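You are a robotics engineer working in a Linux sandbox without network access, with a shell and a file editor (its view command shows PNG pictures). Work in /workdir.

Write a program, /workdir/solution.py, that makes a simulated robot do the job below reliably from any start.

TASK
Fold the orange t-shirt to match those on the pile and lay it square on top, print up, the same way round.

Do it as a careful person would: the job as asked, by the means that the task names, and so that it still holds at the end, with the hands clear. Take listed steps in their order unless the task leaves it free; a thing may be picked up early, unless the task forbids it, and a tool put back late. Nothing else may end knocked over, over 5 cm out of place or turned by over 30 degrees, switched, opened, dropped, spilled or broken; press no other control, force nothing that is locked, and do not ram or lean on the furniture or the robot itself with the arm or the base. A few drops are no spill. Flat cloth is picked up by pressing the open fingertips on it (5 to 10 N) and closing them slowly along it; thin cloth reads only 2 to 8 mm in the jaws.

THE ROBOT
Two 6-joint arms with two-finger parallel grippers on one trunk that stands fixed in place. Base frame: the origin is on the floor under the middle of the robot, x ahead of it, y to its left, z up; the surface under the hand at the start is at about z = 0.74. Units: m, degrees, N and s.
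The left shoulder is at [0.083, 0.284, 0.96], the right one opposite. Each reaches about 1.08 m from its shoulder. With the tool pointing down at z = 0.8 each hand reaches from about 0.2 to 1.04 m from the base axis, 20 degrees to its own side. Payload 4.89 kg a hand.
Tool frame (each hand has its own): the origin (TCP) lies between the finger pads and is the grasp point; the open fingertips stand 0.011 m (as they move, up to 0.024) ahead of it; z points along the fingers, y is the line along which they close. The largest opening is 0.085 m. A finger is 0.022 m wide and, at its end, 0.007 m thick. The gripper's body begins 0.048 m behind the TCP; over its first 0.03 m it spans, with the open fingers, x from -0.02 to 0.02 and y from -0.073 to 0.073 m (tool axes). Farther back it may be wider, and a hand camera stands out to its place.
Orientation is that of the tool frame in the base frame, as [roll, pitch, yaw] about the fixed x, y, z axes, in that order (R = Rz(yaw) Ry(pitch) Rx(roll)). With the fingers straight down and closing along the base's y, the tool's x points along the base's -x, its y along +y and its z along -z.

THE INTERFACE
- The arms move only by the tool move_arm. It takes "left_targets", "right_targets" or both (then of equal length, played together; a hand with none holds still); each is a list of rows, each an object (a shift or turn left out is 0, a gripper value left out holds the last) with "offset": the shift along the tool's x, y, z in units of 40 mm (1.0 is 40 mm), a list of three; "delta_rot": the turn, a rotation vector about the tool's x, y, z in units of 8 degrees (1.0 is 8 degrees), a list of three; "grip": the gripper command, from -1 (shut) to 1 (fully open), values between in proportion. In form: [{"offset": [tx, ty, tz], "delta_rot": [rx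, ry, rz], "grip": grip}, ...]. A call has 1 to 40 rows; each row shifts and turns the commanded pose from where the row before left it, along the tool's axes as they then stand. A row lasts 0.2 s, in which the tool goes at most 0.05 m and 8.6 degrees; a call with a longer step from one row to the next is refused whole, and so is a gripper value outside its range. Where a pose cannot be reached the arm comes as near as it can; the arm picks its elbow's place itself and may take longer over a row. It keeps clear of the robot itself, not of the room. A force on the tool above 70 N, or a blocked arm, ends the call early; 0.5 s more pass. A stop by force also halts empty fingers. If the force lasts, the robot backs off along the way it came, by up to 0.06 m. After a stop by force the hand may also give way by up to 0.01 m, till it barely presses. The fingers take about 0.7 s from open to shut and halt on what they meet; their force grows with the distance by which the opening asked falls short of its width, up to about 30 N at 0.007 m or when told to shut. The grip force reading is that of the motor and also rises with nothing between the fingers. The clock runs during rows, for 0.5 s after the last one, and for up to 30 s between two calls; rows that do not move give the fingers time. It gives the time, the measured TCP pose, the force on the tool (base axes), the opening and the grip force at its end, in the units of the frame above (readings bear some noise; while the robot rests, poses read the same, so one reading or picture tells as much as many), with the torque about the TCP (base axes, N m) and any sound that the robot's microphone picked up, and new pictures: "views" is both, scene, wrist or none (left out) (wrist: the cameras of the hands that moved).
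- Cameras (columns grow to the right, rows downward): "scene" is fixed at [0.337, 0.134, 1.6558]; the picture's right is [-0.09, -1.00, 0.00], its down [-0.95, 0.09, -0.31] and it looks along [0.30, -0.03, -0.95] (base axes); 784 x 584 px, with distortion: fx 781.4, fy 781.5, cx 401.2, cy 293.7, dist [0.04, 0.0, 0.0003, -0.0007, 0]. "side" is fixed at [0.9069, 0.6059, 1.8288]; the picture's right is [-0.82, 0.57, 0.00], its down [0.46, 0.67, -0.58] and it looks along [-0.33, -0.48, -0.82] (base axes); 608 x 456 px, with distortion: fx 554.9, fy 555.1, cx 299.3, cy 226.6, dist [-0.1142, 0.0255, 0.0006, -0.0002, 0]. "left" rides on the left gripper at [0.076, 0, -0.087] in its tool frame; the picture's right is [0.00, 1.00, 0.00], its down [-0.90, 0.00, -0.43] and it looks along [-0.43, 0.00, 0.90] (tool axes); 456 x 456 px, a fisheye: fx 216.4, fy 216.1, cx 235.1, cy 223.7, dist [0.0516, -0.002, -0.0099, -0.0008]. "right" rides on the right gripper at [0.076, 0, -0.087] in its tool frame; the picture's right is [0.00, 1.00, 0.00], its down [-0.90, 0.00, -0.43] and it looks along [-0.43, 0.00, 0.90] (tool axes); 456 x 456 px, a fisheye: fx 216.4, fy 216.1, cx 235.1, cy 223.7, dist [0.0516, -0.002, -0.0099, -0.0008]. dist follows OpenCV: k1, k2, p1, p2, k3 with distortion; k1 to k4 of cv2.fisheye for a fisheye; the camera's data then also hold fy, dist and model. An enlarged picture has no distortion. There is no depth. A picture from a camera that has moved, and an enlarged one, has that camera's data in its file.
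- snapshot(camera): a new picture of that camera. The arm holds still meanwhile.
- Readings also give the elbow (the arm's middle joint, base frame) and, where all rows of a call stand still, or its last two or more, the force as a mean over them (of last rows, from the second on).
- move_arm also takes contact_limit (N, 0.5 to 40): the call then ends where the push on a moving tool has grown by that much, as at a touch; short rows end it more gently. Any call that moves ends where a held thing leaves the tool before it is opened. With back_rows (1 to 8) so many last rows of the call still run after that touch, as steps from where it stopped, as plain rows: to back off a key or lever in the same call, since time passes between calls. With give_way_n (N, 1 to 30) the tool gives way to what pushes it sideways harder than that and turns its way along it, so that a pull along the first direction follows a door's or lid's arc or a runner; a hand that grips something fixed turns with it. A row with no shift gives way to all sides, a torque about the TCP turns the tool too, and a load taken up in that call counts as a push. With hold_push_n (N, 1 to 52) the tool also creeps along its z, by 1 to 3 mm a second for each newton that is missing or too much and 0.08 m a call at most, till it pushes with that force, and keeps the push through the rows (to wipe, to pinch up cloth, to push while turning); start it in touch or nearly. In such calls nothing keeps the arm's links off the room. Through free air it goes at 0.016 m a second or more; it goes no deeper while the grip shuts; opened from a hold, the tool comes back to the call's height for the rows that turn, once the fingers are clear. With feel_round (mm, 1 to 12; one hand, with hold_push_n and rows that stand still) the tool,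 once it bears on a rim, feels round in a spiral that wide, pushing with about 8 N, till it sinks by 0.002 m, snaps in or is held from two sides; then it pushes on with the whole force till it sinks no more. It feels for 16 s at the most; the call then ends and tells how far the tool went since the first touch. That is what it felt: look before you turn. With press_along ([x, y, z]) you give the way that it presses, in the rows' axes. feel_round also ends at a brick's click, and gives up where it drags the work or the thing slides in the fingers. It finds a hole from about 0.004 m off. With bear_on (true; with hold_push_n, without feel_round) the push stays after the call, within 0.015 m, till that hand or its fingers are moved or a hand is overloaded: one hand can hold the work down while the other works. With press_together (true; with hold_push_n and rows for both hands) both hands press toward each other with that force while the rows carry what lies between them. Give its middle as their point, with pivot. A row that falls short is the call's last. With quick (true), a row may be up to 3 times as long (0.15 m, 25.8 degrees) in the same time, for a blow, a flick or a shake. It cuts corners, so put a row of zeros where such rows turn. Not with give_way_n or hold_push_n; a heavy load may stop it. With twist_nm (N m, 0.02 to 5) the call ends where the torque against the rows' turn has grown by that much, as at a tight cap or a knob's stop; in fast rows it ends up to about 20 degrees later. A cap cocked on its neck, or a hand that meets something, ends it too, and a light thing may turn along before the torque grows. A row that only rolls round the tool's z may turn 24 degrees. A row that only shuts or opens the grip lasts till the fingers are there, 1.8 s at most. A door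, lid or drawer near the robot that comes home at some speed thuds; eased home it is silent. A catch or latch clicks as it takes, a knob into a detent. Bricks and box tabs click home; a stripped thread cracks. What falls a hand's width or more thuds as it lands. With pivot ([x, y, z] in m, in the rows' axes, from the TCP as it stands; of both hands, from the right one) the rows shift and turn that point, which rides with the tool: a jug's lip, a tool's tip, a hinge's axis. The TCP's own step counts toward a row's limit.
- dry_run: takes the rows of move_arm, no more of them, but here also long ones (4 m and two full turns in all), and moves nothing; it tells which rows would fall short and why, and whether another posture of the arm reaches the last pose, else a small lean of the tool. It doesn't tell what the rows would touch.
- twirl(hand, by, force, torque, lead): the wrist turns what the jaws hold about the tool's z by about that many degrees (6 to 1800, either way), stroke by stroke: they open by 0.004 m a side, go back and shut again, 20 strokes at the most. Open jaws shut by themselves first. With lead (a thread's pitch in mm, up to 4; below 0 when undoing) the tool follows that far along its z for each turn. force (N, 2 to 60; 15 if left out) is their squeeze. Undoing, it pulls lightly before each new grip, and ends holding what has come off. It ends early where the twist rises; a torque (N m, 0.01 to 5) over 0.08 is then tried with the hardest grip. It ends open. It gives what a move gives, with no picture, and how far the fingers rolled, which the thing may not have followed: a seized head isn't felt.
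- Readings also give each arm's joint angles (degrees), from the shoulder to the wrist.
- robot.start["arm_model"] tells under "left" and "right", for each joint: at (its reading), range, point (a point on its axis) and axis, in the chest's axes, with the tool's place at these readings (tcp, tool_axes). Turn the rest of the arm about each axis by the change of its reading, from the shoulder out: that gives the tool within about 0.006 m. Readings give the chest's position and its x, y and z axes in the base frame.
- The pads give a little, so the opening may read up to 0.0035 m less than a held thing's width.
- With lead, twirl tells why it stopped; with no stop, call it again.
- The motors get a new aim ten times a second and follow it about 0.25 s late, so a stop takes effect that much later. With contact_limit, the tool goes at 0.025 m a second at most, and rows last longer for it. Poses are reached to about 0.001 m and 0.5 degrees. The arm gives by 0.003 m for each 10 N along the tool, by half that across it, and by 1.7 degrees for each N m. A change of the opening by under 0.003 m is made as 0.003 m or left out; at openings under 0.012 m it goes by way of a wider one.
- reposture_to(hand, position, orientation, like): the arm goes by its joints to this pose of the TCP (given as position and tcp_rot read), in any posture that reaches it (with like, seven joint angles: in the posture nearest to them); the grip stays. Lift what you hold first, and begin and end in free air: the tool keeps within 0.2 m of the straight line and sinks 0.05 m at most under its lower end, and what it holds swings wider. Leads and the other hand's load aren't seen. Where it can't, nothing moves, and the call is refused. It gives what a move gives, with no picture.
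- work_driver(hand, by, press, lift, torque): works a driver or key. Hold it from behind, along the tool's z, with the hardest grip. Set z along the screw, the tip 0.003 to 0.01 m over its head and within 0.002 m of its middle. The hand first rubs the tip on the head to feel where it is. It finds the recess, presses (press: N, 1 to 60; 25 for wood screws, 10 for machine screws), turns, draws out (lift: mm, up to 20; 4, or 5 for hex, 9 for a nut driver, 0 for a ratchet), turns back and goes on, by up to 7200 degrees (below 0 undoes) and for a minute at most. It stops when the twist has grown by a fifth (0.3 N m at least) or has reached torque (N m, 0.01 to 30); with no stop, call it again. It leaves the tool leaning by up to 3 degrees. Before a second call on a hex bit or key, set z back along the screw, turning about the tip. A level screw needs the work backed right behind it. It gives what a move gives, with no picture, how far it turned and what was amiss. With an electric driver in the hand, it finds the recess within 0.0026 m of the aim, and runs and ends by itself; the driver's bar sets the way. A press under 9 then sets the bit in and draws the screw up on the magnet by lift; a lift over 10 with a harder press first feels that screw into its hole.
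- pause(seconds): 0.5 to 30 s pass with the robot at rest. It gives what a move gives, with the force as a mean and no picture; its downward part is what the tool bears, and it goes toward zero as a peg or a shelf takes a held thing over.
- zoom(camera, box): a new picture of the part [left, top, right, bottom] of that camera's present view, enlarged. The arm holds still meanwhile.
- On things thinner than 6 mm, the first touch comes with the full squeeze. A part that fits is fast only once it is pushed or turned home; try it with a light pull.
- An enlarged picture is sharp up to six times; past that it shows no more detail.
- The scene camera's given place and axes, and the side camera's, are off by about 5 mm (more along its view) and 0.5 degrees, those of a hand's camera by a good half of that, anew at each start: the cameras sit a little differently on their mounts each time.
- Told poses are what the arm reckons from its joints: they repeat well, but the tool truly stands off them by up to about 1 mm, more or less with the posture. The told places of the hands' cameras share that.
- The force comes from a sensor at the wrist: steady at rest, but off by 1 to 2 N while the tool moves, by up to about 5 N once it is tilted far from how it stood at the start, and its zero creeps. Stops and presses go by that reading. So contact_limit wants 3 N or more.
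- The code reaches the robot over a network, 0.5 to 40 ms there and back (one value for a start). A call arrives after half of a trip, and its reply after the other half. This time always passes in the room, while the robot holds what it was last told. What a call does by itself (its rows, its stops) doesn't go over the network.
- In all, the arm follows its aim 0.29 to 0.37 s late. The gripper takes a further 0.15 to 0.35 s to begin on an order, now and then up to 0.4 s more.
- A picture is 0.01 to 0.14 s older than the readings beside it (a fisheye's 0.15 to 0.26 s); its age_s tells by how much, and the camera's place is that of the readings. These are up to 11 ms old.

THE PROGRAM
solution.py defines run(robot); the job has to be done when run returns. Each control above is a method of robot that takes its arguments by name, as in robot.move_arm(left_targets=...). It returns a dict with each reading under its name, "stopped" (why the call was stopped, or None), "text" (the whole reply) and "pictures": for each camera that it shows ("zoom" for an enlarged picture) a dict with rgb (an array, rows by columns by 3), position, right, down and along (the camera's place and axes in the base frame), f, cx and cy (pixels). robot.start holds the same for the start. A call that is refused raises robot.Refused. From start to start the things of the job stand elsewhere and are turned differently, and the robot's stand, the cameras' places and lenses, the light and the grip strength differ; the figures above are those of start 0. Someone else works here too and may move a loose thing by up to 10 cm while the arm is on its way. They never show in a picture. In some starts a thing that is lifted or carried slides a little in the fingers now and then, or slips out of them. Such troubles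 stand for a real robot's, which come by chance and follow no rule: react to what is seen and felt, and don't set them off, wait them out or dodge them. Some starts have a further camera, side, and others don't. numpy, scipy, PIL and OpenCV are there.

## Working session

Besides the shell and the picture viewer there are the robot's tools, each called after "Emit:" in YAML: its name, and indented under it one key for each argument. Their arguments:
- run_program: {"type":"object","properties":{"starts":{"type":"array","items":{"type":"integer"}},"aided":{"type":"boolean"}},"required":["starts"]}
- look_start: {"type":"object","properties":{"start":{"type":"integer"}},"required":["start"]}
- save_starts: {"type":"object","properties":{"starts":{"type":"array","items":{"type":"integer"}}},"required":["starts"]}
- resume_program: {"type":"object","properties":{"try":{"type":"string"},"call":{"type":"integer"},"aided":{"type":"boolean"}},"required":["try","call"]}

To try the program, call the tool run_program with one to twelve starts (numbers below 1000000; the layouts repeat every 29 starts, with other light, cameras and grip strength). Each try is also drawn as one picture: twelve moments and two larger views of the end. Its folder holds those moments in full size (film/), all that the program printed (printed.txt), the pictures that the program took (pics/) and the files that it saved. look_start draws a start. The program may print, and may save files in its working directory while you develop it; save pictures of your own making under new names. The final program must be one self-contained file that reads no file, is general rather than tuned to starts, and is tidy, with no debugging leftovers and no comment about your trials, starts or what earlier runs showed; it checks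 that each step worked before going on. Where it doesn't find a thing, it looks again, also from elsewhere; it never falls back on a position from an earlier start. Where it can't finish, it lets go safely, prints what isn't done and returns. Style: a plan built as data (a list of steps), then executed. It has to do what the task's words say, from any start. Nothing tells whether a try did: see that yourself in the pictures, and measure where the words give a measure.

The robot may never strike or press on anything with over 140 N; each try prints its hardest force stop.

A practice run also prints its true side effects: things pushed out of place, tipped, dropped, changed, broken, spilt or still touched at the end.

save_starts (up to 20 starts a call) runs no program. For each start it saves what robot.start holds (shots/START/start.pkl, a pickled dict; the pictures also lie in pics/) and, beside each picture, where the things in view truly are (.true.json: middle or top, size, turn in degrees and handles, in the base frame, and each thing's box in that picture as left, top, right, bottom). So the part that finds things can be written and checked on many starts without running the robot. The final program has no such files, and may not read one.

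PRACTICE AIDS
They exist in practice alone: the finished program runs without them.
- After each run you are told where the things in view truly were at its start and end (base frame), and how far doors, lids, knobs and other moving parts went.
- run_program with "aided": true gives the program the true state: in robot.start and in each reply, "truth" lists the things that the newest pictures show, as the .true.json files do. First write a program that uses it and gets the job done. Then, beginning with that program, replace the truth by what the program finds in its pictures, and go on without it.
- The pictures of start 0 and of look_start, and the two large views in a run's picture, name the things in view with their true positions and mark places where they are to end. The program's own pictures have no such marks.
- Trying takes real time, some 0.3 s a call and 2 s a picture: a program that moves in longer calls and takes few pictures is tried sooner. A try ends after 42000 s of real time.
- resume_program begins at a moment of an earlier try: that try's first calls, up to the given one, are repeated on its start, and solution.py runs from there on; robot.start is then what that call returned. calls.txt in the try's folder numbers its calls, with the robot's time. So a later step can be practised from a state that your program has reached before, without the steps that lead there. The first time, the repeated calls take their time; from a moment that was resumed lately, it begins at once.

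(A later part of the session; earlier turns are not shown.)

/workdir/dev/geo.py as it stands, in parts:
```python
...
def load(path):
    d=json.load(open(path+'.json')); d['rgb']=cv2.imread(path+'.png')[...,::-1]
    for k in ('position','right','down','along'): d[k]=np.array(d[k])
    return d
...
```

```bash
cd /workdir; cat > dev/kin.py <<'E'
"""UR5e kinematics in the mirrored (left arm) frame, and capsules."""
import numpy as np
BASE=np.array([0.06,0.42,0.96]); Z=np.array([0,0,1.])
def ik(h,p,R,sign=1):
    """returns joints (deg, 6), excess reach, points"""
    M=np.array([1,1 if h=='left' else -1,1.]); p=p*M; z=R[:,2]*M; x=R[:,0]*M
    W=p-0.242*z-BASE; rho=np.hypot(*W[:2]); a=np.arctan2(W[1],W[0])+np.arcsin(min(1,0.134/rho))
    e=np.array([np.cos(a),np.sin(a),0]); n=np.array([-e[1],e[0],0])
    x5=np.cross(z,n)*sign; s5=np.linalg.norm(x5); x5=x5/(s5+1e-12)
    q5=np.degrees(np.arctan2(s5*sign,-z@n))
    Q=W-0.0997*x5; r,zz=Q@e,Q[2]; d=np.hypot(r,zz); dc=np.clip(d,0.115,0.8168)
    q3=np.arccos((dc*dc-.425**2-.392**2)/(2*.425*.392)); q2=np.arctan2(r,zz)-np.arctan2(.392*np.sin(q3),.425+.392*np.cos(q3))
    phi=np.degrees(np.arctan2(x5@e,x5[2])); q4=(np.degrees(q2+q3)+90-phi+76)%360-76
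    q6=np.degrees(np.arctan2(np.cross(-x5,x)@z,-x5@x))
    el=0.425*(np.sin(q2)*e+np.cos(q2)*Z); q=r*e+zz*Z
    caps=[(0*n,el,0.06),(el+0.01*n,el-0.13*n,0.06),(el-0.127*n*0+0*n,el,0.06),]
    S=lambda v:(v+BASE)*M
    caps=[(S(-0.138*n),S(el-0.138*n),0.055),(S(el-0.17*n),S(el+0.02*n),0.058),(S(el-0.007*n),S(q-0.007*n),0.042),(S(q+0.02*n),S(q-0.10*n),0.042),(S(Q-0.03*x5),S(W-0.02*x5),0.042),(S(W-0.03*z),S(W+0.15*z),0.042)]
    pp=p*M; caps+=[(pp-0.065*R[:,2]-0.05*R[:,1],pp-0.065*R[:,2]+0.05*R[:,1],0.025),(pp-0.06*R[:,2],pp+0.012*R[:,2],0.013),(pp-0.10*R[:,2]+0.04*R[:,0],pp-0.10*R[:,2]+0.078*R[:,0],0.022)]
    return np.array([-np.degrees(a),np.degrees(q2),np.degrees(q3),q4,q5,q6]),d-0.8168,caps
def segdist(a,b,c,d):
    u=b-a; v=d-c; r=a-c; aa=u@u; bb=u@v; ee=v@v; cc=u@r; ff=v@r
    s=np.clip((bb*ff-cc*ee)/(aa*ee-bb*bb+1e-13),0,1); t=np.clip((bb*s+ff)/ee,0,1); s=np.clip((bb*t-cc)/aa,0,1)
    return np.linalg.norm(r+u*s-v*t)
def gap(A,B): return min((segdist(a,b,c,d)-r-s,i,j) for i,(a,b,r) in enumerate(A) for j,(c,d,s) in enumerate(B))
if __name__=='__main__':
    import pickle,glob
    from scipy.spatial.transform import Rotation as Rot
    for f in sorted(glob.glob('/workdir/runs/005_*/hist.pkl')):
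        out=[]; err=0
        for i,(a,k,d) in enumerate(pickle.load(open(f,'rb'))):
            C={}
            for h in ('left','right'):
                q,ex,C[h]=ik(h,np.array(d[h+'_position']),Rot.from_euler('xyz',d[h+'_tcp_rot'],degrees=True).as_matrix())
                e=q-np.delete(d[h+'_joint angles'],2)
                if abs(e).max()>8: print('  ',i,h,q.round(),d[h+'_joint angles'])
            g=gap(C['left'],C['right']); out.append((round(g[0],3),i,g[1:]))
        print(f,sorted(out)[:2])
E
python3 dev/kin.py; grep -B1 -A3 -E "err \[ *-?[0-9]{2,}|err \[[^]]* -?[0-9]{2,}\." runs/005_*/log.txt | grep -E "#|>|err" | grep -v stretch | cut -c1-200 | head -50
```

```text
   0 left [-44.  14. 153. 272.  47. -11.] [-44.4, 13.8, 0.0, 152.7, 272.5, 46.8, 11.0]
   0 right [ 14.  13.  90. 103.  90. -14.] [13.7, 13.4, 0.0, 89.6, 103.0, 90.0, 13.7]
   1 left [-21.  -9. 105.  95.  90.  22.] [-21.5, -9.4, 0.0, 104.8, 95.4, 90.1, -21.8]
   1 right [ 14.  13.  90. 103.  90. -14.] [13.7, 13.4, 0.0, 89.6, 103.0, 90.0, 13.7]
   2 left [-22.  -9. 105.  95.  90.  22.] [-21.5, -9.4, 0.0, 104.8, 95.4, 90.0, -21.8]
   2 right [ -9.  -9. 104.  96.  90.   9.] [-8.5, -9.0, 0.0, 104.5, 95.6, 89.8, -8.5]
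   3 left [  8.  38.  99. 137.  90.   9.] [7.8, 38.3, 0.0, 98.8, 137.3, 89.7, -8.6]
   3 right [ -8.  -9. 104.  95.  90.   9.] [-8.4, -8.8, 0.0, 104.3, 95.5, 90.0, -8.4]
   4 left [  8.  38.  99. 138.  90.   9.] [7.8, 38.1, 0.0, 98.8, 137.5, 89.6, -8.7]
   4 right [ -8.  -9. 104.  95.  90.   9.] [-8.4, -8.8, 0.0, 104.3, 95.5, 90.0, -8.4]
   5 left [ 17.   9.  66. 125.  83. -20.] [16.7, 9.1, 0.0, 65.9, 124.6, 83.6, 19.6]
   5 right [ -8.  -9. 104.  95.  90.   9.] [-8.4, -8.9, 0.0, 104.3, 95.5, 90.0, -8.5]
   6 left [-19.  12. 106. 133.  76.  17.] [-18.6, 12.2, 0.0, 106.4, 133.4, 76.3, -16.9]
   6 right [ 20.  40.  45.  84.  90. -20.] [20.1, 39.8, 0.0, 44.9, 84.5, 90.1, 20.0]
   7 left [-19.  12. 106. 133.  76.  17.] [-18.6, 12.2, 0.0, 106.4, 133.4, 76.3, -17.0]
   7 right [ 29.  51.  73. 124.  90. -33.] [28.8, 50.9, 0.0, 73.2, 123.9, 90.3, 32.9]
   8 left [-19.  12. 106. 133.  76.  17.] [-18.6, 12.2, 0.0, 106.4, 133.4, 76.3, -17.0]
   8 right [ 29.  51.  73. 124.  90. -33.] [28.7, 50.6, 0.0, 73.4, 124.2, 90.3, 32.7]
   9 left [-17.  27.  58. 103.  79.  16.] [-17.2, 27.2, 0.0, 58.3, 102.7, 78.7, -15.8]
   9 right [ 15.  40.  39.  99.  90. -15.] [14.8, 39.5, 0.0, 39.2, 98.7, 89.7, 15.0]
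   10 left [-23.  18. 127. 146.  89.  23.] [-22.9, 17.9, 0.0, 127.5, 145.6, 89.2, -23.3]
   10 right [ 23.  29. 109. 138.  90. -23.] [22.7, 28.5, 0.0, 109.3, 138.1, 89.7, 22.7]
   11 left [-23.   6. 122. 128.  90.  23.] [-22.7, 5.9, 0.0, 122.0, 128.2, 90.1, -23.0]
   11 right [ 23.  29. 109. 138.  90. -23.] [22.8, 28.5, 0.0, 109.4, 137.8, 90.0, 22.8]
   12 right [ 23.  29. 109. 138.  90. -23.] [22.8, 28.5, 0.0, 109.4, 137.9, 90.1, 22.8]
   13 left [ 22.  41.  94. 135.  90. -67.] [21.9, 40.6, 0.0, 94.0, 134.6, 90.2, 66.6]
   13 right [ 23.  29. 109. 138.  90. -23.] [22.8, 28.5, 0.0, 109.4, 137.9, 90.0, 22.8]
   14 left [ 22.  40.  94. 134.  90. -67.] [21.8, 40.4, 0.0, 94.0, 134.4, 90.1, 66.6]
   14 right [ 23.  29. 109. 138.  90. -23.] [22.8, 28.5, 0.0, 109.4, 137.9, 90.0, 22.8]
   15 right [ 25.  55.   3.  89.  94. -23.] [25.1, 55.1, 0.0, 2.1, 89.1, 94.6, 23.1]
   16 right [ 25.  55.   3.  89.  95. -23.] [25.3, 55.3, 0.0, 1.8, 88.9, 94.7, 23.2]
   17 left [ -4.  10. 145. 156.  90.   4.] [-4.4, 10.4, 0.0, 145.0, 155.8, 90.0, -4.0]
   17 right [ 43.  34. 104. 138.  90. -44.] [42.7, 34.1, 0.0, 103.7, 138.2, 89.9, 43.6]
   18 right [-24. -18. 111.  93.  90.  24.] [-24.5, -18.0, 0.0, 110.8, 92.8, 90.4, -23.7]
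   19 left [ 8. 45.  3. 47. 91. -8.] [7.5, 45.2, 0.0, 1.3, 46.5, 90.8, 7.9]
   19 right [-25. -18. 111.  93.  91.  24.] [-24.6, -18.0, 0.0, 110.8, 92.9, 90.5, -23.7]
   20 left [-43. -11.  92.  81.  90.  42.] [-42.7, -10.7, 0.0, 91.6, 81.3, 90.2, -42.3]
   20 right [-25. -18. 111.  93.  91.  24.] [-24.6, -18.0, 0.0, 110.8, 92.9, 90.5, -23.7]
/workdir/runs/005_start0/hist.pkl [(np.float64(-0.006), 13, (8, 6)), (np.float64(-0.005), 14, (8, 6))]
   0 left [ -9.  -9. 105.  96.  90.   9.] [-8.6, -9.0, 0.0, 104.6, 95.7, 89.9, -8.5]
   0 right [  5.  -4. 103.  99.  90.  -5.] [4.7, -4.4, 0.0, 103.4, 98.9, 90.0, 4.7]
   1 left [ -8.  -9. 104.  96.  90.   8.] [-8.5, -8.9, 0.0, 104.5, 95.6, 90.0, -8.4]
   1 right [ 15.  52.  71. 123.  89.  -6.] [14.6, 52.0, 0.0, 71.0, 123.2, 89.4, 5.8]
   2 left [ -8.  -9. 104.  96.  90.   8.] [-8.5, -8.9, 0.0, 104.5, 95.6, 90.0, -8.5]
   2 right [ 15.  52.  71. 123.  90.  -6.] [14.7, 51.9, 0.0, 71.1, 123.3, 89.8, 5.9]
   3 left [ -8.  -9. 104.  96.  90.   8.] [-8.5, -8.9, 0.0, 104.5, 95.6, 90.0, -8.5]
   3 right [ 29.   4.  71. 125.  93. -27.] [28.8, 4.2, 0.0, 71.6, 125.4, 92.8, 27.4]
   4 left [ 17.  20.  75.  95.  90. -17.] [17.1, 20.3, 0.0, 75.0, 95.1, 90.1, 17.2]
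   4 right [-14.  -1. 122. 138.  78.  12.] [-13.6, -0.6, 0.0, 122.4, 137.7, 77.7, -11.9]
   5 left [ 26.  48.  78. 127.  90. -13.] [26.3, 48.2, 0.0, 78.4, 126.9, 90.3, 13.2]
   5 right [-14.  -1. 122. 138.  78.  12.] [-13.6, -0.6, 0.0, 122.3, 137.7, 77.8, -11.8]
   6 left [ 26.  48.  78. 127.  90. -13.] [26.3, 48.2, 0.0, 78.5, 126.9, 90.1, 13.2]
   6 right [-14.  -1. 122. 138.  78.  12.] [-13.6, -0.6, 0.0, 122.3, 137.7, 77.8, -11.8]
   7 left [ 11.  19.  70. 110.  88. -11.] [11.1, 19.2, 0.0, 70.5, 110.0, 87.9, 11.3]
   7 right [-13.  12.  80. 109.  80.  12.] [-12.9, 11.8, 0.0, 79.6, 109.3, 80.2, -11.5]
   8 left [ 20.  16. 129. 146.  90. -20.] [19.5, 16.5, 0.0, 129.5, 146.4, 89.6, 19.7]
   8 right [-18.   7. 143. 150.  89.  18.] [-17.6, 6.9, 0.0, 143.3, 150.4, 89.5, -17.7]
   9 left [ 19.   4. 124. 128.  90. -19.] [19.5, 4.1, 0.0, 124.1, 128.4, 89.9, 19.2]
   9 right [-18.   7. 144. 151.  90.  17.] [-17.5, 6.8, 0.0, 143.5, 150.6, 90.2, -17.4]
   10 left [ 31.  49.   4.  53.  90. -30.] [30.6, 48.7, 0.0, 3.7, 52.7, 89.9, 30.3]
   10 right [-18.   7. 143. 150.  90.  18.] [-17.6, 6.9, 0.0, 143.2, 150.0, 90.0, -17.5]
   11 left [ 25.  43.  90. 133.  90.  14.] [25.3, 42.8, 0.0, 89.6, 132.6, 89.8, -13.9]
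   11 right [-18.   7. 143. 150.  90.  18.] [-17.6, 6.8, 0.0, 143.3, 150.0, 90.0, -17.6]
   12 left [ 25.  43.  90. 133.  90.  14.] [25.4, 42.8, 0.0, 89.5, 132.5, 90.3, -13.8]
   12 right [-18.   7. 143. 150.  90.  18.] [-17.6, 6.8, 0.0, 143.3, 150.0, 90.0, -17.6]
   13 left [ 15.  20.  58. 113.  90. -15.] [15.2, 20.2, 0.0, 57.6, 112.9, 90.3, 15.2]
   13 right [-10.  10.  71. 113.  76.   6.] [-9.9, 9.5, 0.0, 71.1, 113.0, 75.9, -5.8]
   14 left [ 10.  16.  63. 114.  87. -10.] [9.6, 16.1, 0.0, 63.2, 114.3, 87.0, 10.5]
   14 right [-16.   9.  71. 111.  73.  11.] [-16.1, 9.1, 0.0, 71.1, 111.1, 72.5, -11.4]
   15 left [ 26.  10. 145. 155.  90. -26.] [26.2, 10.2, 0.0, 144.6, 154.8, 90.0, 26.3]
   15 right [-27.  -8. 159. 153.  89.  27.] [-26.8, -7.9, 0.0, 159.2, 152.9, 88.7, -26.7]
   16 left [-24. -17. 111.  93.  90.  24.] [-24.4, -17.2, 0.0, 110.5, 93.3, 89.8, -24.3]
   16 right [-27. -30. 149. 121.  89.  27.] [-26.8, -30.0, 0.0, 149.1, 120.7, 88.7, -26.7]
   17 left [-24. -17. 111.  94.  90.  24.] [-24.3, -17.2, 0.0, 110.6, 93.4, 89.9, -24.2]
   17 right [ 15.  27.  32.  59.  90. -16.] [15.5, 27.0, 0.0, 32.0, 58.9, 90.2, 15.6]
   18 left [-24. -17. 111.  93.  90.  24.] [-24.3, -17.2, 0.0, 110.6, 93.4, 89.9, -24.3]
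   18 right [-43. -11.  91.  81.  90.  43.] [-43.0, -10.9, 0.0, 91.4, 80.6, 90.0, -42.8]
/workdir/runs/005_start1/hist.pkl [(np.float64(0.239), 5, (5, 6)), (np.float64(0.24), 6, (5, 6))]
   0 right [ -9.  -9. 105.  96.  90.   9.] [-8.5, -9.0, 0.0, 104.6, 95.7, 89.9, -8.5]
   1 left [ 14.  32. 104. 135.  90.  10.] [13.9, 31.5, 0.0, 103.6, 135.2, 90.0, -9.9]
   1 right [ -8.  -9. 104.  95.  90.   8.] [-8.5, -8.8, 0.0, 104.4, 95.5, 90.0, -8.5]
   2 left [ 26.   7.  68. 126.  91. -25.] [25.5, 7.3, 0.0, 68.3, 125.6, 90.6, 25.3]
   2 right [ -8.  -9. 104.  95.  90.   8.] [-8.5, -8.8, 0.0, 104.4, 95.5, 90.0, -8.5]
   3 left [-14.   4. 116. 136.  77.  12.] [-14.0, 4.3, 0.0, 116.1, 136.3, 77.5, -12.3]
   3 right [ 17.  26.  66.  92.  90. -17.] [17.1, 26.4, 0.0, 66.2, 92.3, 90.1, 17.1]
   4 left [-14.   4. 116. 136.  78.  12.] [-13.9, 4.3, 0.0, 116.1, 136.3, 77.6, -12.3]
   4 right [ 29.  43.  81. 125.  90. -28.] [28.6, 43.4, 0.0, 81.5, 124.8, 90.0, 28.2]
   5 left [-13.  18.  72. 107.  79.  12.] [-13.3, 17.5, 0.0, 72.2, 107.3, 78.6, -11.7]
   5 right [ 11.  26.  61. 107.  87. -11.] [11.4, 25.7, 0.0, 61.3, 107.1, 86.9, 11.0]
   6 left [-18.  11. 137. 148.  88.  18.] [-18.2, 11.2, 0.0, 137.2, 147.7, 87.6, -17.7]
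   6 right [ 19.  20. 123. 145.  88. -19.] [19.1, 20.4, 0.0, 123.4, 144.9, 88.2, 18.7]
   7 left [-18.  -3. 131. 129.  90.  18.] [-18.0, -2.9, 0.0, 131.2, 128.7, 90.0, -17.9]
   7 right [ 19.  20. 123. 144.  90. -19.] [19.0, 20.4, 0.0, 123.5, 144.0, 90.2, 19.0]
   8 left [ 9. 24. 45. 69. 90. -9.] [9.2, 23.9, 0.0, 44.6, 68.8, 90.2, 9.3]
   8 right [ 19.  20. 123. 144.  90. -19.] [19.0, 20.4, 0.0, 123.5, 144.0, 90.2, 19.0]
   9 left [ 33.  28. 109. 138.  90. -53.] [33.0, 28.4, 0.0, 109.4, 137.8, 90.1, 53.3]
   9 right [ 19.  20. 123. 144.  90. -19.] [19.0, 20.4, 0.0, 123.4, 144.0, 90.2, 19.1]
   10 right [ 23.  37.  33. 104.  95. -22.] [22.8, 36.4, 0.0, 32.9, 104.2, 94.7, 21.4]
   11 right [ 20.  32.  40. 107.  93. -19.] [19.9, 32.0, 0.0, 40.2, 107.3, 92.9, 19.0]
   12 right [ 36.  21. 123. 144.  90. -36.] [36.3, 20.6, 0.0, 122.8, 143.6, 89.7, 36.0]
   13 right [-25. -17. 110.  94.  90.  25.] [-24.7, -16.7, 0.0, 110.4, 93.5, 89.7, -24.9]
   14 left [ 13.  35.  19.  54.  90. -13.] [13.2, 34.8, 0.0, 18.8, 53.7, 89.9, 13.2]
   14 right [-25. -17. 110.  94.  90.  25.] [-24.6, -16.8, 0.0, 110.4, 93.7, 89.8, -24.9]
   15 left [-43. -11.  91.  81.  90.  43.] [-42.9, -10.5, 0.0, 91.1, 80.6, 89.9, -42.9]
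   15 right [-25. -17. 110.  94.  90.  25.] [-24.6, -16.8, 0.0, 110.4, 93.7, 89.8, -24.9]
/workdir/runs/005_start12/hist.pkl [(np.float64(-0.008), 9, (6, 6)), (np.float64(0.123), 10, (6, 6))]
   0 left [ -8.  -9. 105.  96.  90.   8.] [-8.4, -8.9, 0.0, 104.6, 95.9, 89.9, -8.4]
   0 right [ -5.  17.  91. 108.  90.   5.] [-5.4, 16.8, 0.0, 91.4, 108.2, 90.0, -5.4]
   1 left [ -8.  -9. 104.  96.  90.   8.] [-8.4, -8.8, 0.0, 104.5, 95.6, 90.0, -8.3]
   1 right [ 10.  41.  85. 127.  90. -24.] [9.7, 41.3, 0.0, 85.3, 126.7, 89.9, 23.5]
   2 left [ -8.  -9. 104.  96.  90.   8.] [-8.4, -8.8, 0.0, 104.5, 95.6, 90.0, -8.3]
   2 right [ 32.   8.  68. 125.  96. -30.] [32.5, 7.8, 0.0, 67.6, 125.1, 95.7, 29.8]
   3 left [ 14.  18.  78.  96.  90. -14.] [14.0, 18.0, 0.0, 78.1, 96.0, 90.1, 14.0]
   3 right [ -9.   1. 122. 140.  79.   8.] [-9.1, 0.5, 0.0, 122.4, 139.7, 78.7, -7.6]
   4 left [ 28.  42.  84. 126.  90. -21.] [27.9, 42.0, 0.0, 83.9, 125.9, 90.0, 20.7]
   4 right [ -9.   1. 122. 139.  79.   7.] [-8.9, 0.6, 0.0, 122.3, 139.5, 78.9, -7.5]
   5 left [  8.  18.  73. 111.  86.  -8.] [8.2, 17.5, 0.0, 72.8, 110.6, 85.8, 8.2]
   5 right [ -9.  12.  80. 110.  80.   9.] [-9.0, 12.0, 0.0, 79.5, 109.9, 80.1, -8.6]
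   6 left [ 15.  15. 133. 148.  88. -15.] [15.3, 14.5, 0.0, 132.6, 148.0, 88.0, 15.2]
   6 right [-12.   7. 143. 150.  88.  12.] [-11.5, 7.3, 0.0, 142.7, 149.7, 87.7, -12.1]
   7 left [ 15.  15. 133. 147.  90. -15.] [15.3, 14.5, 0.0, 132.6, 147.1, 90.0, 15.2]
   7 right [-12.  -8. 136. 128.  90.  12.] [-11.6, -8.2, 0.0, 135.9, 127.7, 89.9, -11.8]
   8 left [ 15.  15. 133. 147.  90. -15.] [15.3, 14.5, 0.0, 132.6, 147.2, 90.0, 15.2]
   8 right [ 14.  21.  49.  70.  90. -14.] [14.1, 20.9, 0.0, 49.1, 70.0, 90.0, 13.9]
   9 left [ 15.  15. 133. 147.  90. -15.] [15.3, 14.5, 0.0, 132.6, 147.1, 90.0, 15.2]
   9 right [ 33.  26. 114. 140.  90. -46.] [33.2, 25.7, 0.0, 113.7, 139.6, 89.9, 45.8]
   10 left [ 20.  25.  51. 111.  93. -19.] [20.3, 24.8, 0.0, 51.2, 110.9, 93.1, 19.3]
   10 right [  4.  13.  67. 115.  84.  -6.] [3.5, 12.9, 0.0, 67.3, 114.8, 83.5, 5.8]
   11 left [ 11.  17.  61. 114.  88. -12.] [11.4, 17.3, 0.0, 61.6, 114.0, 87.9, 12.0]
   12 left [ 28.  12. 143. 155.  90. -28.] [28.2, 12.0, 0.0, 142.8, 155.0, 89.9, 28.4]
   12 right [ -6.  -1. 159. 158.  90.   6.] [-5.9, -1.3, 0.0, 159.3, 158.1, 89.8, -6.0]
   13 left [-24. -17. 111.  94.  90.  24.] [-24.4, -16.9, 0.0, 110.6, 93.6, 90.2, -24.3]
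   13 right [ -6. -26. 150. 124.  90.   6.] [-6.1, -26.2, 0.0, 150.3, 124.3, 89.9, -6.1]
   14 left [-24. -17. 111.  94.  90.  24.] [-24.3, -17.0, 0.0, 110.6, 93.7, 90.3, -24.2]
   14 right [ 18.  31.  26.  57.  90. -18.] [18.4, 30.7, 0.0, 26.0, 57.0, 90.1, 18.4]
   15 left [-24. -17. 111.  94.  90.  24.] [-24.3, -16.9, 0.0, 110.6, 93.7, 90.3, -24.1]
   15 right [-43. -10.  91.  81.  90.  43.] [-43.0, -10.5, 0.0, 91.1, 80.7, 89.9, -43.1]
/workdir/runs/005_start13/hist.pkl [(np.float64(0.046), 9, (6, 6)), (np.float64(0.123), 10, (6, 6))]
   0 left [  5.  18.  84. 103.  90.  -5.] [4.8, 18.5, 0.0, 84.4, 102.8, 90.0, 4.8]
   0 right [ -9.  -9. 105.  96.  90.   9.] [-8.5, -8.9, 0.0, 104.6, 95.8, 89.8, -8.5]
   1 left [ 34.  28. 109. 137.  90.  56.] [34.3, 28.4, 0.0, 109.0, 137.4, 90.1, -56.1]
   1 right [ -8.  -9. 104.  96.  90.   8.] [-8.5, -8.9, 0.0, 104.4, 95.6, 89.9, -8.5]
   2 left [ 17.  -2.  78. 126.  84. -20.] [17.2, -1.8, 0.0, 77.8, 125.5, 83.9, 19.9]
   2 right [ -8.  -9. 104.  96.  90.   8.] [-8.5, -8.9, 0.0, 104.5, 95.6, 89.9, -8.5]
   3 left [-24.   9. 124. 147.  75.  22.] [-23.9, 9.2, 0.0, 124.2, 146.8, 75.2, -22.1]
   3 right [ 24.  30.  61.  91.  90. -24.] [23.7, 29.8, 0.0, 61.2, 90.9, 90.0, 23.7]
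/workdir/runs/005_start17/hist.pkl [(np.float64(0.24), 1, (5, 6)), (np.float64(0.355), 2, (6, 5))]
   0 left [-6.  1. 98. 99. 90.  6.] [-6.0, 1.2, 0.0, 98.2, 99.3, 89.9, -6.0]
   0 right [ -9.  -9. 104.  96.  90.   8.] [-8.6, -9.0, 0.0, 104.5, 95.6, 89.7, -8.5]
   1 left [ 16.  35.  98. 132.  90.  52.] [15.9, 34.7, 0.0, 97.7, 132.3, 89.8, -51.5]
   1 right [ -9.  -9. 104.  96.  90.   8.] [-8.5, -8.9, 0.0, 104.4, 95.5, 89.9, -8.4]
   2 left [ 14.  -4.  79. 125.  82. -18.] [14.1, -3.7, 0.0, 79.4, 125.1, 81.8, 18.0]
   2 right [ -8.  -9. 104.  96.  90.   8.] [-8.4, -8.9, 0.0, 104.4, 95.5, 89.9, -8.4]
   3 left [ 14.  -4.  79. 125.  82. -18.] [14.0, -3.8, 0.0, 79.6, 125.1, 81.8, 17.9]
   3 right [ -8.  -9. 104.  96.  90.   8.] [-8.5, -8.9, 0.0, 104.4, 95.5, 89.9, -8.4]
   4 left [-27.   5. 121. 139.  74.  26.] [-27.2, 5.2, 0.0, 121.1, 139.0, 74.1, -25.5]
   4 right [ 26.  32.  57.  89.  90. -26.] [25.6, 32.2, 0.0, 57.5, 89.5, 90.1, 25.7]
   5 left [-27.   5. 121. 139.  74.  25.] [-27.2, 5.2, 0.0, 121.1, 139.0, 74.1, -25.5]
   5 right [ 31.  51.  66. 117.  90. -22.] [30.9, 51.4, 0.0, 65.9, 117.3, 89.8, 21.5]
   6 left [-43.  -2.  98.  96.  90.  42.] [-42.5, -2.3, 0.0, 98.6, 96.4, 90.1, -42.2]
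   6 right [ 31.  46.  60. 106.  90. -22.] [31.0, 45.9, 0.0, 60.5, 106.3, 89.8, 21.6]
   7 left [-43.  -2.  99.  96.  90.  42.] [-42.5, -2.4, 0.0, 98.6, 96.4, 90.1, -42.2]
   7 right [ 45.  55.   3.  89. 100. -39.] [45.1, 55.1, 0.0, 1.7, 88.2, 99.7, 38.7]
   8 left [-43.  -2.  98.  96.  90.  42.] [-42.5, -2.4, 0.0, 98.6, 96.4, 90.1, -42.2]
   8 right [ 45.  55.   3.  89. 100. -39.] [45.2, 55.0, 0.0, 1.9, 88.6, 99.5, 38.9]
   9 left [-43.  -2.  98.  96.  90.  42.] [-42.5, -2.4, 0.0, 98.6, 96.4, 90.1, -42.2]
   9 right [ 45.  55.   3.  89. 100. -39.] [45.4, 55.6, 0.0, 1.1, 88.4, 99.6, 39.0]
   10 left [ -4.  22. 119. 142.  90. -36.] [-4.5, 22.4, 0.0, 119.2, 141.7, 89.7, 36.4]
   10 right [ 45.  55.   3.  89. 100. -39.] [45.4, 55.6, 0.0, 1.1, 88.5, 99.6, 39.0]
   11 left [-21.  15.  75. 107.  78.  19.] [-20.5, 15.4, 0.0, 74.7, 106.6, 78.1, -19.1]
   11 right [ 23.  33.  50. 103.  93. -22.] [22.6, 33.1, 0.0, 49.9, 103.1, 92.7, 22.0]
   12 left [-29.   9. 140. 149.  90.  29.] [-29.0, 9.5, 0.0, 139.8, 149.4, 89.7, -29.3]
   12 right [ 34.  28. 111. 139.  90. -33.] [33.5, 27.8, 0.0, 110.8, 138.9, 89.9, 33.3]
< truncated lines 174-271 >
....  20. 124. 143.  90. -25.] [7.3, 19.7, 0.0, 124.0, 143.5, 90.0, 25.2]
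   1 right [ -9.  -9. 105.  96.  90.   8.] [-8.5, -8.9, 0.0, 104.5, 95.6, 89.9, -8.4]
   2 left [ 13.  -1.  77. 125.  81. -17.] [13.1, -1.5, 0.0, 77.5, 125.2, 80.9, 17.4]
   2 right [ -9.  -9. 105.  96.  90.   8.] [-8.5, -8.9, 0.0, 104.5, 95.6, 89.9, -8.4]
   3 left [ 13.  -2.  77. 125.  81. -17.] [13.1, -1.6, 0.0, 77.5, 125.1, 80.9, 17.4]
   3 right [ -9.  -9. 105.  96.  90.   8.] [-8.5, -8.9, 0.0, 104.5, 95.6, 89.9, -8.4]
   4 left [-26.   5. 115. 132.  75.  24.] [-26.1, 4.9, 0.0, 114.8, 132.4, 74.5, -24.5]
   4 right [ 25.  35.  53.  88.  90. -25.] [25.0, 35.1, 0.0, 52.9, 88.0, 89.9, 25.1]
   5 left [-26.   5. 115. 132.  75.  24.] [-26.0, 4.9, 0.0, 114.7, 132.3, 74.5, -24.5]
   5 right [ 35.  48.  72. 120.  90. -39.] [35.3, 48.3, 0.0, 72.0, 120.1, 90.2, 38.6]
   6 left [-23.  19.  70. 105.  77.  21.] [-22.6, 19.1, 0.0, 69.8, 104.7, 77.1, -20.9]
   6 right [ 20.  33.  49. 103.  91. -19.] [19.7, 33.4, 0.0, 49.5, 103.1, 91.1, 19.0]
   7 left [-32.  13. 135. 148.  89.  32.] [-32.0, 12.5, 0.0, 135.5, 147.6, 89.0, -32.2]
   7 right [ 30.  27. 112. 140.  90. -30.] [29.7, 26.8, 0.0, 112.3, 139.9, 89.5, 29.7]
   8 left [-32.  13. 136. 148.  90.  32.] [-32.0, 12.6, 0.0, 135.6, 148.3, 89.8, -32.1]
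   8 right [ 30.  17. 107. 125.  90. -30.] [29.7, 17.2, 0.0, 107.5, 124.9, 90.1, 29.5]
   9 left [-32.  13. 136. 148.  90.  32.] [-32.0, 12.5, 0.0, 135.7, 148.3, 89.8, -32.1]
   9 right [ 35.  55.   3.  58.  90. -35.] [35.2, 55.2, 0.0, 3.0, 58.5, 90.1, 35.0]
   10 left [-32.  13. 136. 148.  90.  32.] [-32.0, 12.5, 0.0, 135.7, 148.3, 89.8, -32.1]
   10 right [ 31.  62.  45. 107.  90.  16.] [30.8, 62.2, 0.0, 44.6, 106.6, 89.9, -16.4]
   11 left [-21.  16.  62. 108.  70.  16.] [-21.3, 15.9, 0.0, 62.2, 107.6, 70.3, -16.0]
   11 right [ 23.  37.  31. 103.  95. -21.] [23.0, 37.0, 0.0, 31.7, 103.2, 94.7, 21.3]
   12 left [-24.  17.  61. 106.  69.  19.] [-24.2, 16.7, 0.0, 61.1, 106.2, 68.8, -18.8]
   12 right [ 21.  33.  38. 106.  93. -19.] [20.5, 33.0, 0.0, 38.4, 106.1, 93.2, 19.4]
   13 left [-39.   0. 151. 151.  90.  39.] [-39.3, 0.1, 0.0, 150.9, 151.1, 89.8, -39.5]
   13 right [ 37.  22. 121. 143.  90. -37.] [37.5, 21.5, 0.0, 121.4, 143.0, 90.1, 37.4]
   14 left [-40. -18. 143. 124.  90.  40.] [-39.6, -18.2, 0.0, 142.6, 124.5, 89.8, -39.8]
   14 right [-24. -17. 110.  93.  90.  24.] [-24.3, -17.1, 0.0, 110.5, 93.4, 89.9, -24.4]
   15 left [ 4. 25. 34. 60. 90. -4.] [4.1, 25.2, 0.0, 34.6, 60.0, 90.2, 4.0]
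   15 right [-24. -17. 110.  94.  90.  24.] [-24.2, -17.0, 0.0, 110.5, 93.6, 90.1, -24.2]
   16 left [-43. -11.  91.  81.  90.  43.] [-42.9, -10.6, 0.0, 91.3, 80.8, 89.9, -43.1]
   16 right [-24. -17. 111.  94.  90.  24.] [-24.3, -17.0, 0.0, 110.6, 93.6, 90.1, -24.3]
/workdir/runs/005_start26/hist.pkl [(np.float64(0.239), 5, (6, 5)), (np.float64(0.286), 13, (0, 8))]
   0 left [ 17.  14.  88. 101.  90. -17.] [17.0, 13.8, 0.0, 87.7, 101.5, 90.0, 17.0]
   0 right [ -8.  -9. 104.  96.  90.   9.] [-8.5, -8.7, 0.0, 104.3, 95.4, 90.1, -8.7]
   1 left [ 31.  18. 137. 155.  90. -55.] [30.8, 18.4, 0.0, 136.6, 155.3, 90.0, 55.2]
   1 right [ -9.  -9. 104.  95.  90.   9.] [-8.5, -8.7, 0.0, 104.3, 95.4, 90.1, -8.7]
   2 left [ 31.  18. 136. 155.  90. -55.] [30.9, 18.5, 0.0, 136.4, 155.2, 90.0, 55.4]
   2 right [ -8.  -9. 104.  95.  90.   9.] [-8.5, -8.7, 0.0, 104.3, 95.4, 90.1, -8.7]
   3 left [ 24.   0.  76. 126.  89. -25.] [24.4, 0.3, 0.0, 75.9, 126.4, 89.4, 24.7]
   3 right [ -8.  -9. 104.  95.  90.   9.] [-8.5, -8.7, 0.0, 104.3, 95.4, 90.1, -8.7]
   4 left [-19.  -2. 121. 134.  76.  17.] [-18.8, -1.8, 0.0, 121.2, 134.0, 76.2, -17.1]
   4 right [ 20.  23.  71.  94.  90. -20.] [20.4, 23.0, 0.0, 71.1, 94.1, 90.0, 20.2]
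   5 left [-19.  -2. 121. 134.  76.  17.] [-18.7, -1.8, 0.0, 121.2, 134.0, 76.3, -17.1]
   5 right [ 31.  40.  95. 135.  90. -35.] [30.9, 40.1, 0.0, 94.6, 134.7, 89.8, 35.3]
   6 left [-19.  -2. 121. 134.  76.  17.] [-18.7, -1.8, 0.0, 121.2, 134.0, 76.3, -17.1]
   6 right [ 31.  40.  95. 135.  90. -35.] [30.9, 40.0, 0.0, 94.8, 135.0, 90.1, 35.4]
   7 left [-17.  12.  79. 108.  79.  16.] [-17.3, 12.1, 0.0, 79.0, 108.2, 79.0, -15.9]
   7 right [ 14.  22.  67. 109.  89. -14.] [14.0, 21.5, 0.0, 67.1, 108.6, 89.4, 14.0]
   8 left [-25.   7. 143. 151.  89.  25.] [-24.6, 6.9, 0.0, 143.4, 150.5, 89.5, -24.6]
   8 right [ 23.  18. 126. 145.  90. -23.] [23.4, 18.5, 0.0, 126.2, 145.1, 89.8, 23.1]
   9 left [-25.   7. 144. 151.  90.  25.] [-24.6, 6.9, 0.0, 143.5, 150.7, 89.8, -24.6]
   9 right [ 23.   7. 121. 128.  90. -23.] [23.4, 6.8, 0.0, 121.0, 127.9, 89.9, 23.5]
   10 left [-25.   7. 144. 151.  90.  25.] [-24.7, 6.9, 0.0, 143.5, 150.7, 89.8, -24.7]
   10 right [ 33.  51.   3.  54.  90. -33.] [32.8, 51.3, 0.0, 1.1, 52.8, 89.9, 32.9]
   11 left [-25.   7. 144. 151.  90.  25.] [-24.6, 6.9, 0.0, 143.5, 150.7, 89.8, -24.7]
   11 right [ 29.  51.  73. 124.  90.   9.] [28.8, 51.0, 0.0, 73.0, 123.9, 90.0, -8.9]
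   12 left [-25.   7. 144. 151.  90.  25.] [-24.6, 6.9, 0.0, 143.5, 150.7, 89.8, -24.6]
   12 right [ 29.  51.  73. 124.  90.   9.] [28.9, 50.9, 0.0, 73.3, 124.4, 90.2, -9.0]
   13 left [-14.   9.  71. 112.  74.   9.] [-14.2, 9.1, 0.0, 71.3, 111.9, 73.7, -9.6]
   13 right [ 18.  23.  54. 112.  92. -18.] [18.4, 23.2, 0.0, 53.6, 111.7, 91.9, 17.7]
   14 left [-19.   9.  71. 110.  71.  14.] [-19.3, 9.2, 0.0, 70.9, 110.2, 71.0, -14.1]
   14 right [ 14.  19.  59. 114.  89. -14.] [13.8, 19.3, 0.0, 59.0, 113.5, 89.2, 13.9]
   15 left [-34.  -8. 159. 153.  89.  34.] [-33.7, -7.8, 0.0, 159.1, 152.5, 88.6, -33.8]
   15 right [ 32.  14. 139. 153.  90. -32.] [32.4, 13.7, 0.0, 139.3, 152.8, 90.0, 32.3]
   16 left [-34. -30. 149. 121.  89.  34.] [-33.9, -30.0, 0.0, 149.2, 120.4, 88.6, -34.0]
   16 right [-25. -17. 110.  93.  90.  25.] [-24.7, -17.0, 0.0, 110.2, 92.9, 89.9, -24.8]
   17 left [ 12.  23.  38.  61.  90. -12.] [11.9, 22.8, 0.0, 38.1, 61.3, 90.2, 11.9]
   17 right [-25. -17. 110.  93.  90.  25.] [-24.5, -17.1, 0.0, 110.3, 92.9, 90.1, -24.6]
   18 left [-43. -11.  92.  81.  90.  43.] [-43.3, -11.1, 0.0, 91.6, 80.5, 89.7, -43.3]
   18 right [-25. -17. 110.  93.  90.  25.] [-24.6, -17.0, 0.0, 110.2, 92.9, 90.0, -24.6]
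/workdir/runs/005_start27/hist.pkl [(np.float64(0.258), 5, (6, 5)), (np.float64(0.258), 6, (6, 5))]
   0 right [ -8.  -9. 104.  96.  90.   8.] [-8.5, -8.9, 0.0, 104.5, 95.7, 90.0, -8.5]
   1 left [ 13.  35. 105. 140.  90. -14.] [12.7, 35.2, 0.0, 104.8, 140.5, 89.9, 13.7]
   1 right [ -8.  -9. 104.  96.  90.   8.] [-8.5, -8.8, 0.0, 104.4, 95.6, 90.0, -8.5]
   2 left [ 13.  35. 104. 140.  90. -14.] [12.6, 35.2, 0.0, 104.5, 139.9, 89.7, 13.6]
   2 right [ -8.  -9. 104.  96.  90.   8.] [-8.5, -8.8, 0.0, 104.4, 95.6, 90.0, -8.5]
   3 left [ 19.   2.  74. 126.  86. -21.] [19.4, 2.4, 0.0, 73.6, 125.8, 85.7, 21.3]
   3 right [ -8.  -9. 104.  96.  90.   8.] [-8.5, -8.8, 0.0, 104.4, 95.6, 90.0, -8.5]
   4 left [ 19.   2.  73. 126.  86. -21.] [19.4, 2.5, 0.0, 73.6, 125.8, 85.6, 21.2]
   4 right [ -8.  -9. 104.  96.  90.   8.] [-8.5, -8.8, 0.0, 104.4, 95.6, 90.0, -8.5]
   5 left [-20.   4. 115. 133.  76.  19.] [-20.3, 3.7, 0.0, 115.1, 133.1, 75.8, -18.6]
   5 right [ 21.  31.  60.  91.  90. -21.] [21.3, 30.5, 0.0, 60.3, 90.7, 90.0, 21.3]
   6 left [-20.   4. 115. 133.  76.  19.] [-20.3, 3.7, 0.0, 115.1, 133.1, 75.9, -18.6]
   6 right [ 35.  48.  79. 127.  90. -43.] [35.1, 47.6, 0.0, 79.4, 126.9, 90.3, 42.7]
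   7 left [-20.   4. 115. 133.  76.  19.] [-20.3, 3.7, 0.0, 115.1, 133.1, 75.9, -18.6]
   7 right [ 35.  47.  80. 127.  90. -43.] [35.0, 47.5, 0.0, 79.5, 127.0, 90.1, 42.7]
   8 left [-19.  18.  71. 106.  79.  17.] [-18.7, 18.2, 0.0, 71.1, 106.0, 78.6, -17.2]
   8 right [ 15.  29.  56. 105.  90. -15.] [15.2, 28.9, 0.0, 56.4, 105.3, 89.8, 14.9]
   9 left [-26.  12. 137. 149.  90.  26.] [-26.0, 11.7, 0.0, 136.7, 148.5, 89.5, -26.0]
   9 right [ 24.  23. 118. 142.  90. -24.] [24.4, 23.3, 0.0, 118.5, 142.3, 90.0, 24.1]
   10 left [-26.  -2. 131. 128.  90.  26.] [-26.1, -2.5, 0.0, 130.7, 128.4, 89.8, -26.0]
   10 right [ 24.  23. 119. 142.  90. -24.] [24.4, 23.3, 0.0, 118.5, 142.0, 90.3, 24.3]
   11 left [ 4. 21. 49. 70. 90. -4.] [4.2, 20.9, 0.0, 49.0, 70.1, 89.9, 4.3]
   11 right [ 24.  23. 118. 142.  90. -24.] [24.2, 23.3, 0.0, 118.4, 141.6, 89.9, 24.1]
   12 left [ 24.  38.  99. 137.  90.  66.] [23.7, 37.9, 0.0, 99.1, 137.2, 90.1, -66.3]
   12 right [ 24.  23. 118. 142.  90. -24.] [24.2, 23.3, 0.0, 118.4, 141.6, 89.9, 24.1]
   13 left [ 24.  38.  99. 137.  90.  66.] [23.7, 37.8, 0.0, 99.2, 137.4, 90.2, -66.4]
   13 right [ 24.  23. 118. 142.  90. -24.] [24.2, 23.3, 0.0, 118.4, 141.6, 89.9, 24.1]
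   14 right [ 27.  47.  13.  95.  97. -24.] [26.9, 47.2, 0.0, 13.3, 95.0, 96.5, 24.3]
   15 right [ 27.  47.  14.  96.  96. -24.] [26.7, 46.5, 0.0, 14.7, 96.1, 96.0, 24.1]
   16 left [ -5.   4. 153. 157.  90.   4.] [-5.1, 3.5, 0.0, 153.5, 157.1, 90.0, -4.5]
   16 right [ 46.  30. 111. 141.  90. -47.] [46.1, 29.9, 0.0, 111.3, 141.3, 90.4, 46.7]
   17 left [ -5. -18. 146. 128.  90.   4.] [-4.8, -17.6, 0.0, 146.1, 128.4, 90.4, -4.4]
   17 right [-25. -18. 111.  93.  90.  24.] [-24.7, -18.2, 0.0, 110.8, 92.6, 90.3, -24.0]
   18 left [ 9. 29. 29. 58. 90. -9.] [8.8, 28.9, 0.0, 29.2, 58.0, 90.5, 9.2]
   18 right [-25. -18. 111.  93.  90.  24.] [-24.6, -18.2, 0.0, 110.8, 92.8, 90.5, -23.8]
   19 left [-43. -11.  92.  81.  90.  43.] [-43.2, -11.2, 0.0, 91.6, 80.6, 90.1, -42.8]
   19 right [-25. -18. 111.  93.  90.  24.] [-24.6, -18.2, 0.0, 110.8, 92.7, 90.5, -23.8]
/workdir/runs/005_start4/hist.pkl [(np.float64(0.059), 12, (6, 6)), (np.float64(0.059), 13, (6, 6))]
runs/005_start0/log.txt-#1 [   9.1] t=3.4  stop=None
runs/005_start0/log.txt:     left [0.5089, 0.4404, 1.1363] [0.4, 78.4, 0.5] F [-1.9, 1.7, -2.9] w 0.0852 0.2 err [  8.9  -9.6 -13.7]
runs/005_start0/log.txt-     right [0.5921, -0.1519, 1.0432] [180.0, 0.0, 180.0] F [-0.6, 1.0, -1.2] w 0.0852 0.1 err [ 0.  -0.1  0.1]
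runs/005_start0/log.txt-#2 [  18.1] t=6.7  stop=None
runs/005_start0/log.txt-#21 [2027.9] t=54.3 hang stop=None
runs/005_start0/log.txt:     left [0.8297, 0.2953, 1.2663] [-168.8, 31.1, -173.0] F [0.3, -11.2, -0.8] w 0.0077 14.3 err [-20.3 -26.7 -33.7]
runs/005_start0/log.txt:     right [0.8178, 0.0617, 1.2632] [170.2, 30.8, 178.0] F [-1.1, 9.5, -1.3] w 0.0041 23.8 err [-32.2 -10.3 -36.8]
runs/005_start0/log.txt:     left [0.8302, 0.2957, 1.2687] [-168.0, 31.1, -172.9] F [-0.6, -9.6, -1.0] w 0.0077 13.6 err [ -19.8 -136.3  -31.3]
runs/005_start0/log.txt:     right [0.8164, 0.0641, 1.2627] [170.3, 30.8, 178.1] F [-0.9, 8.1, -0.9] w 0.0036 29.7 err [-33.6 102.1 -37.3]
runs/005_start0/log.txt-     > stopped in row 1 (left hand): the force on the tool changed by as much as was asked; the commanded pose now lies on the row's line, as far along as the tool got
runs/005_start0/log.txt-#23 snap side
runs/005_start0/log.txt-#26 [2350.4] t=69.0 look stop=None
runs/005_start0/log.txt:     left [0.7225, 0.2008, 1.2879] [179.2, 0.2, -179.6] F [-0.7, 0.2, 0.4] w 0.0852 0.0 err [ -7.5   3.8 -12.1]
runs/005_start0/log.txt-     right [0.4422, -0.4501, 1.103] [-179.5, -0.2, 179.1] F [0.4, 0.6, -0.3] w 0.0405 0.1 err [-7.8 -0.1  3. ]
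runs/005_start0/log.txt-#27 zoom left
runs/005_start1/log.txt-#14 [1366.7] t=31.6 look stop=None
runs/005_start1/log.txt:     left [0.6211, -0.0676, 1.2376] [-179.8, 0.2, 179.7] F [-0.1, 0.7, 0.9] w 0.0851 0.0 err [ -8.9   7.4 -12.4]
runs/005_start1/log.txt-     right [0.4299, -0.397, 0.8] [179.9, -0.1, 179.9] F [0.2, -0.6, 0.1] w 0.0024 20.9 err [-0.1 -0.1  0. ]
runs/005_start1/log.txt-#15 zoom left
runs/005_start1/log.txt:     left [0.7492, 0.1548, 1.3] [-169.9, 33.8, -177.0] F [1.5, -2.0, 2.3] w 0.0029 7.1 err [ -0.8 -50.1   0. ]
runs/005_start1/log.txt:     right [0.7498, -0.404, 1.2997] [169.5, 33.7, 176.9] F [-0.4, 2.1, -1.8] w 0.0024 20.8 err [-0.2 50.9 -0.3]
runs/005_start1/log.txt-     > stopped in row 2 (right hand): the force on the tool changed by as much as was asked; the commanded pose now lies on the row's line, as far along as the tool got
runs/005_start1/log.txt-#21 snap side
runs/005_start1/log.txt-     left [0.3081, 0.148, 0.782] [-179.9, 0.1, -179.9] F [0.6, -2.6, 0.6] w 0.0029 6.4 err [-1.9 -2.4  2. ]
runs/005_start1/log.txt:     right [0.334, -0.4019, 0.798] [179.5, 2.0, -180.0] F [-0.1, 1.5, -0.1] w 0.0024 21.0 err [24.  -1.5 18. ]
runs/005_start1/log.txt-#23 [2052.1] t=53.7 release stop=None
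runs/005_start1/log.txt-     left [0.4485, 0.4484, 1.1012] [-179.8, 0.1, -179.9] F [0.0, 0.3, 0.8] w 0.0397 0.0 err [-1.5 -1.6  1.2]
runs/005_start12/log.txt-#8 [ 795.4] t=19.4 diag stop=None
runs/005_start12/log.txt:     left [0.7701, 0.4015, 1.1714] [-172.5, 19.5, -178.8] F [1.1, -31.7, 1.5] w 0.0045 42.6 err [  0.1 -10.7   1.4]
runs/005_start12/log.txt:     right [0.7687, -0.1273, 1.1712] [172.9, 19.1, 179.7] F [-0.2, 32.3, -0.8] w 0.0032 43.1 err [-1.3 10.9  1.2]
runs/005_start12/log.txt-#9 snap side
runs/005_start12/log.txt-#10 [ 993.8] t=22.6 laid stop=None
runs/005_start12/log.txt-     left [0.4704, 0.4027, 0.7997] [-177.5, 0.0, -179.5] F [0.9, -35.2, 0.2] w 0.0047 42.4 err [ 0.4 -9.5 -0.3]
runs/005_start12/log.txt:     right [0.4717, -0.1276, 0.802] [177.9, 0.4, -179.7] F [0.2, 35.4, -0.6] w 0.0032 42.4 err [ 1.7 10.6  2. ]
runs/005_start12/log.txt-#11 [1107.0] t=24.3 drop stop=None
runs/005_start12/log.txt-     left [0.4701, 0.4128, 0.8997] [179.9, 0.3, -179.8] F [0.0, -0.3, 0.2] w 0.05 0.1 err [ 0.1  0.6 -0.3]
runs/005_start12/log.txt:     left [0.7886, 0.302, 1.301] [-169.7, 33.7, -176.9] F [1.1, -3.2, 2.6] w 0.0015 42.8 err [ -1.4 -71.9   1. ]
runs/005_start12/log.txt:     right [0.789, -0.0272, 1.3] [169.8, 33.8, 176.8] F [0.2, 4.4, -0.8] w 0.0027 43.1 err [-1.  72.7  0. ]
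runs/005_start12/log.txt-     > stopped in row 2 (right hand): the force on the tool changed by as much as was asked; the commanded pose now lies on the row's line, as far along as the tool got
runs/005_start12/log.txt-#18 snap side
runs/005_start13/log.txt-#8 [1056.7] t=25.1 diag stop=None
runs/005_start13/log.txt:     left [0.7285, 0.17, 1.1716] [-172.8, 19.5, -179.5] F [0.4, -29.4, 0.0] w 0.0032 40.9 err [ -1.5 -10.5   1.6]
runs/005_start13/log.txt:     right [0.7295, -0.3477, 1.1699] [173.0, 19.6, -180.0] F [0.1, 31.1, 0.1] w 0.0023 41.5 err [-0.5 10.8 -0.1]
runs/005_start13/log.txt-#9 snap side
runs/005_start13/log.txt-#10 [1186.0] t=28.2 laid stop=None
runs/005_start13/log.txt:     left [0.7492, 0.1354, 1.3005] [-169.7, 33.7, -177.0] F [0.1, -0.3, -0.3] w 0.002 40.7 err [ -0.8 -12.3   0.5]
runs/005_start13/log.txt:     right [0.7485, -0.3151, 1.2988] [169.6, 33.7, 176.7] F [0.8, 3.1, 0.5] w 0.002 40.8 err [-1.5 10.6 -1.2]
runs/005_start13/log.txt-     > stopped in row 3 (right hand): the force on the tool changed by as much as was asked; the commanded pose now lies on the row's line, as far along as the tool got
runs/005_start13/log.txt-#18 snap side
runs/005_start20/log.txt-     left [0.4986, 0.6415, 1.1007] [179.8, 0.1, -179.7] F [-0.2, -0.2, -0.3] w 0.0504 0.1 err [-1.4  0.5  0.7]
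```

```bash
cd /workdir; python3 - <<'E'
s=open('dev/kin.py').read()
s=s[:s.index("if __name__")].replace("q6=np.degrees(","q6=-np.degrees(").replace("    caps=[(0*n,el,0.06),(el+0.01*n,el-0.13*n,0.06),(el-0.127*n*0+0*n,el,0.06),]\n","")
open('dev/kin.py','w').write(s)
E
python3 - <<'E'
import sys; sys.path.insert(0,'/workdir/dev')
import pickle,numpy as np,cv2,geo
ims=[]
for n in (0,1,2,7,13,27):
    d=pickle.load(open(f'/workdir/runs/004_start{n}/survey.pkl','rb'))
    p=d['pictures'] if 'pictures' in d else d
    ims.append(np.hstack([p['left']['rgb'][:300],p['right']['rgb'][:300]]))
cv2.imwrite('/workdir/view/a.jpg',np.vstack([np.hstack(ims[i:i+2]) for i in (0,2,4)])[...,::-1],[1,88])
ims=[]
for n in (0,1,2,7):
    d=pickle.load(open(f'/workdir/runs/004_start{n}/pilezoom.pkl','rb'))
    p=d['pictures'] if 'pictures' in d else d
    ims.append(p['zoom']['rgb'] if 'zoom' in p else p['rgb'])
cv2.imwrite('/workdir/view/b.jpg',np.hstack(ims)[...,::-1],[1,88])
E
```

```text
(no output)
```

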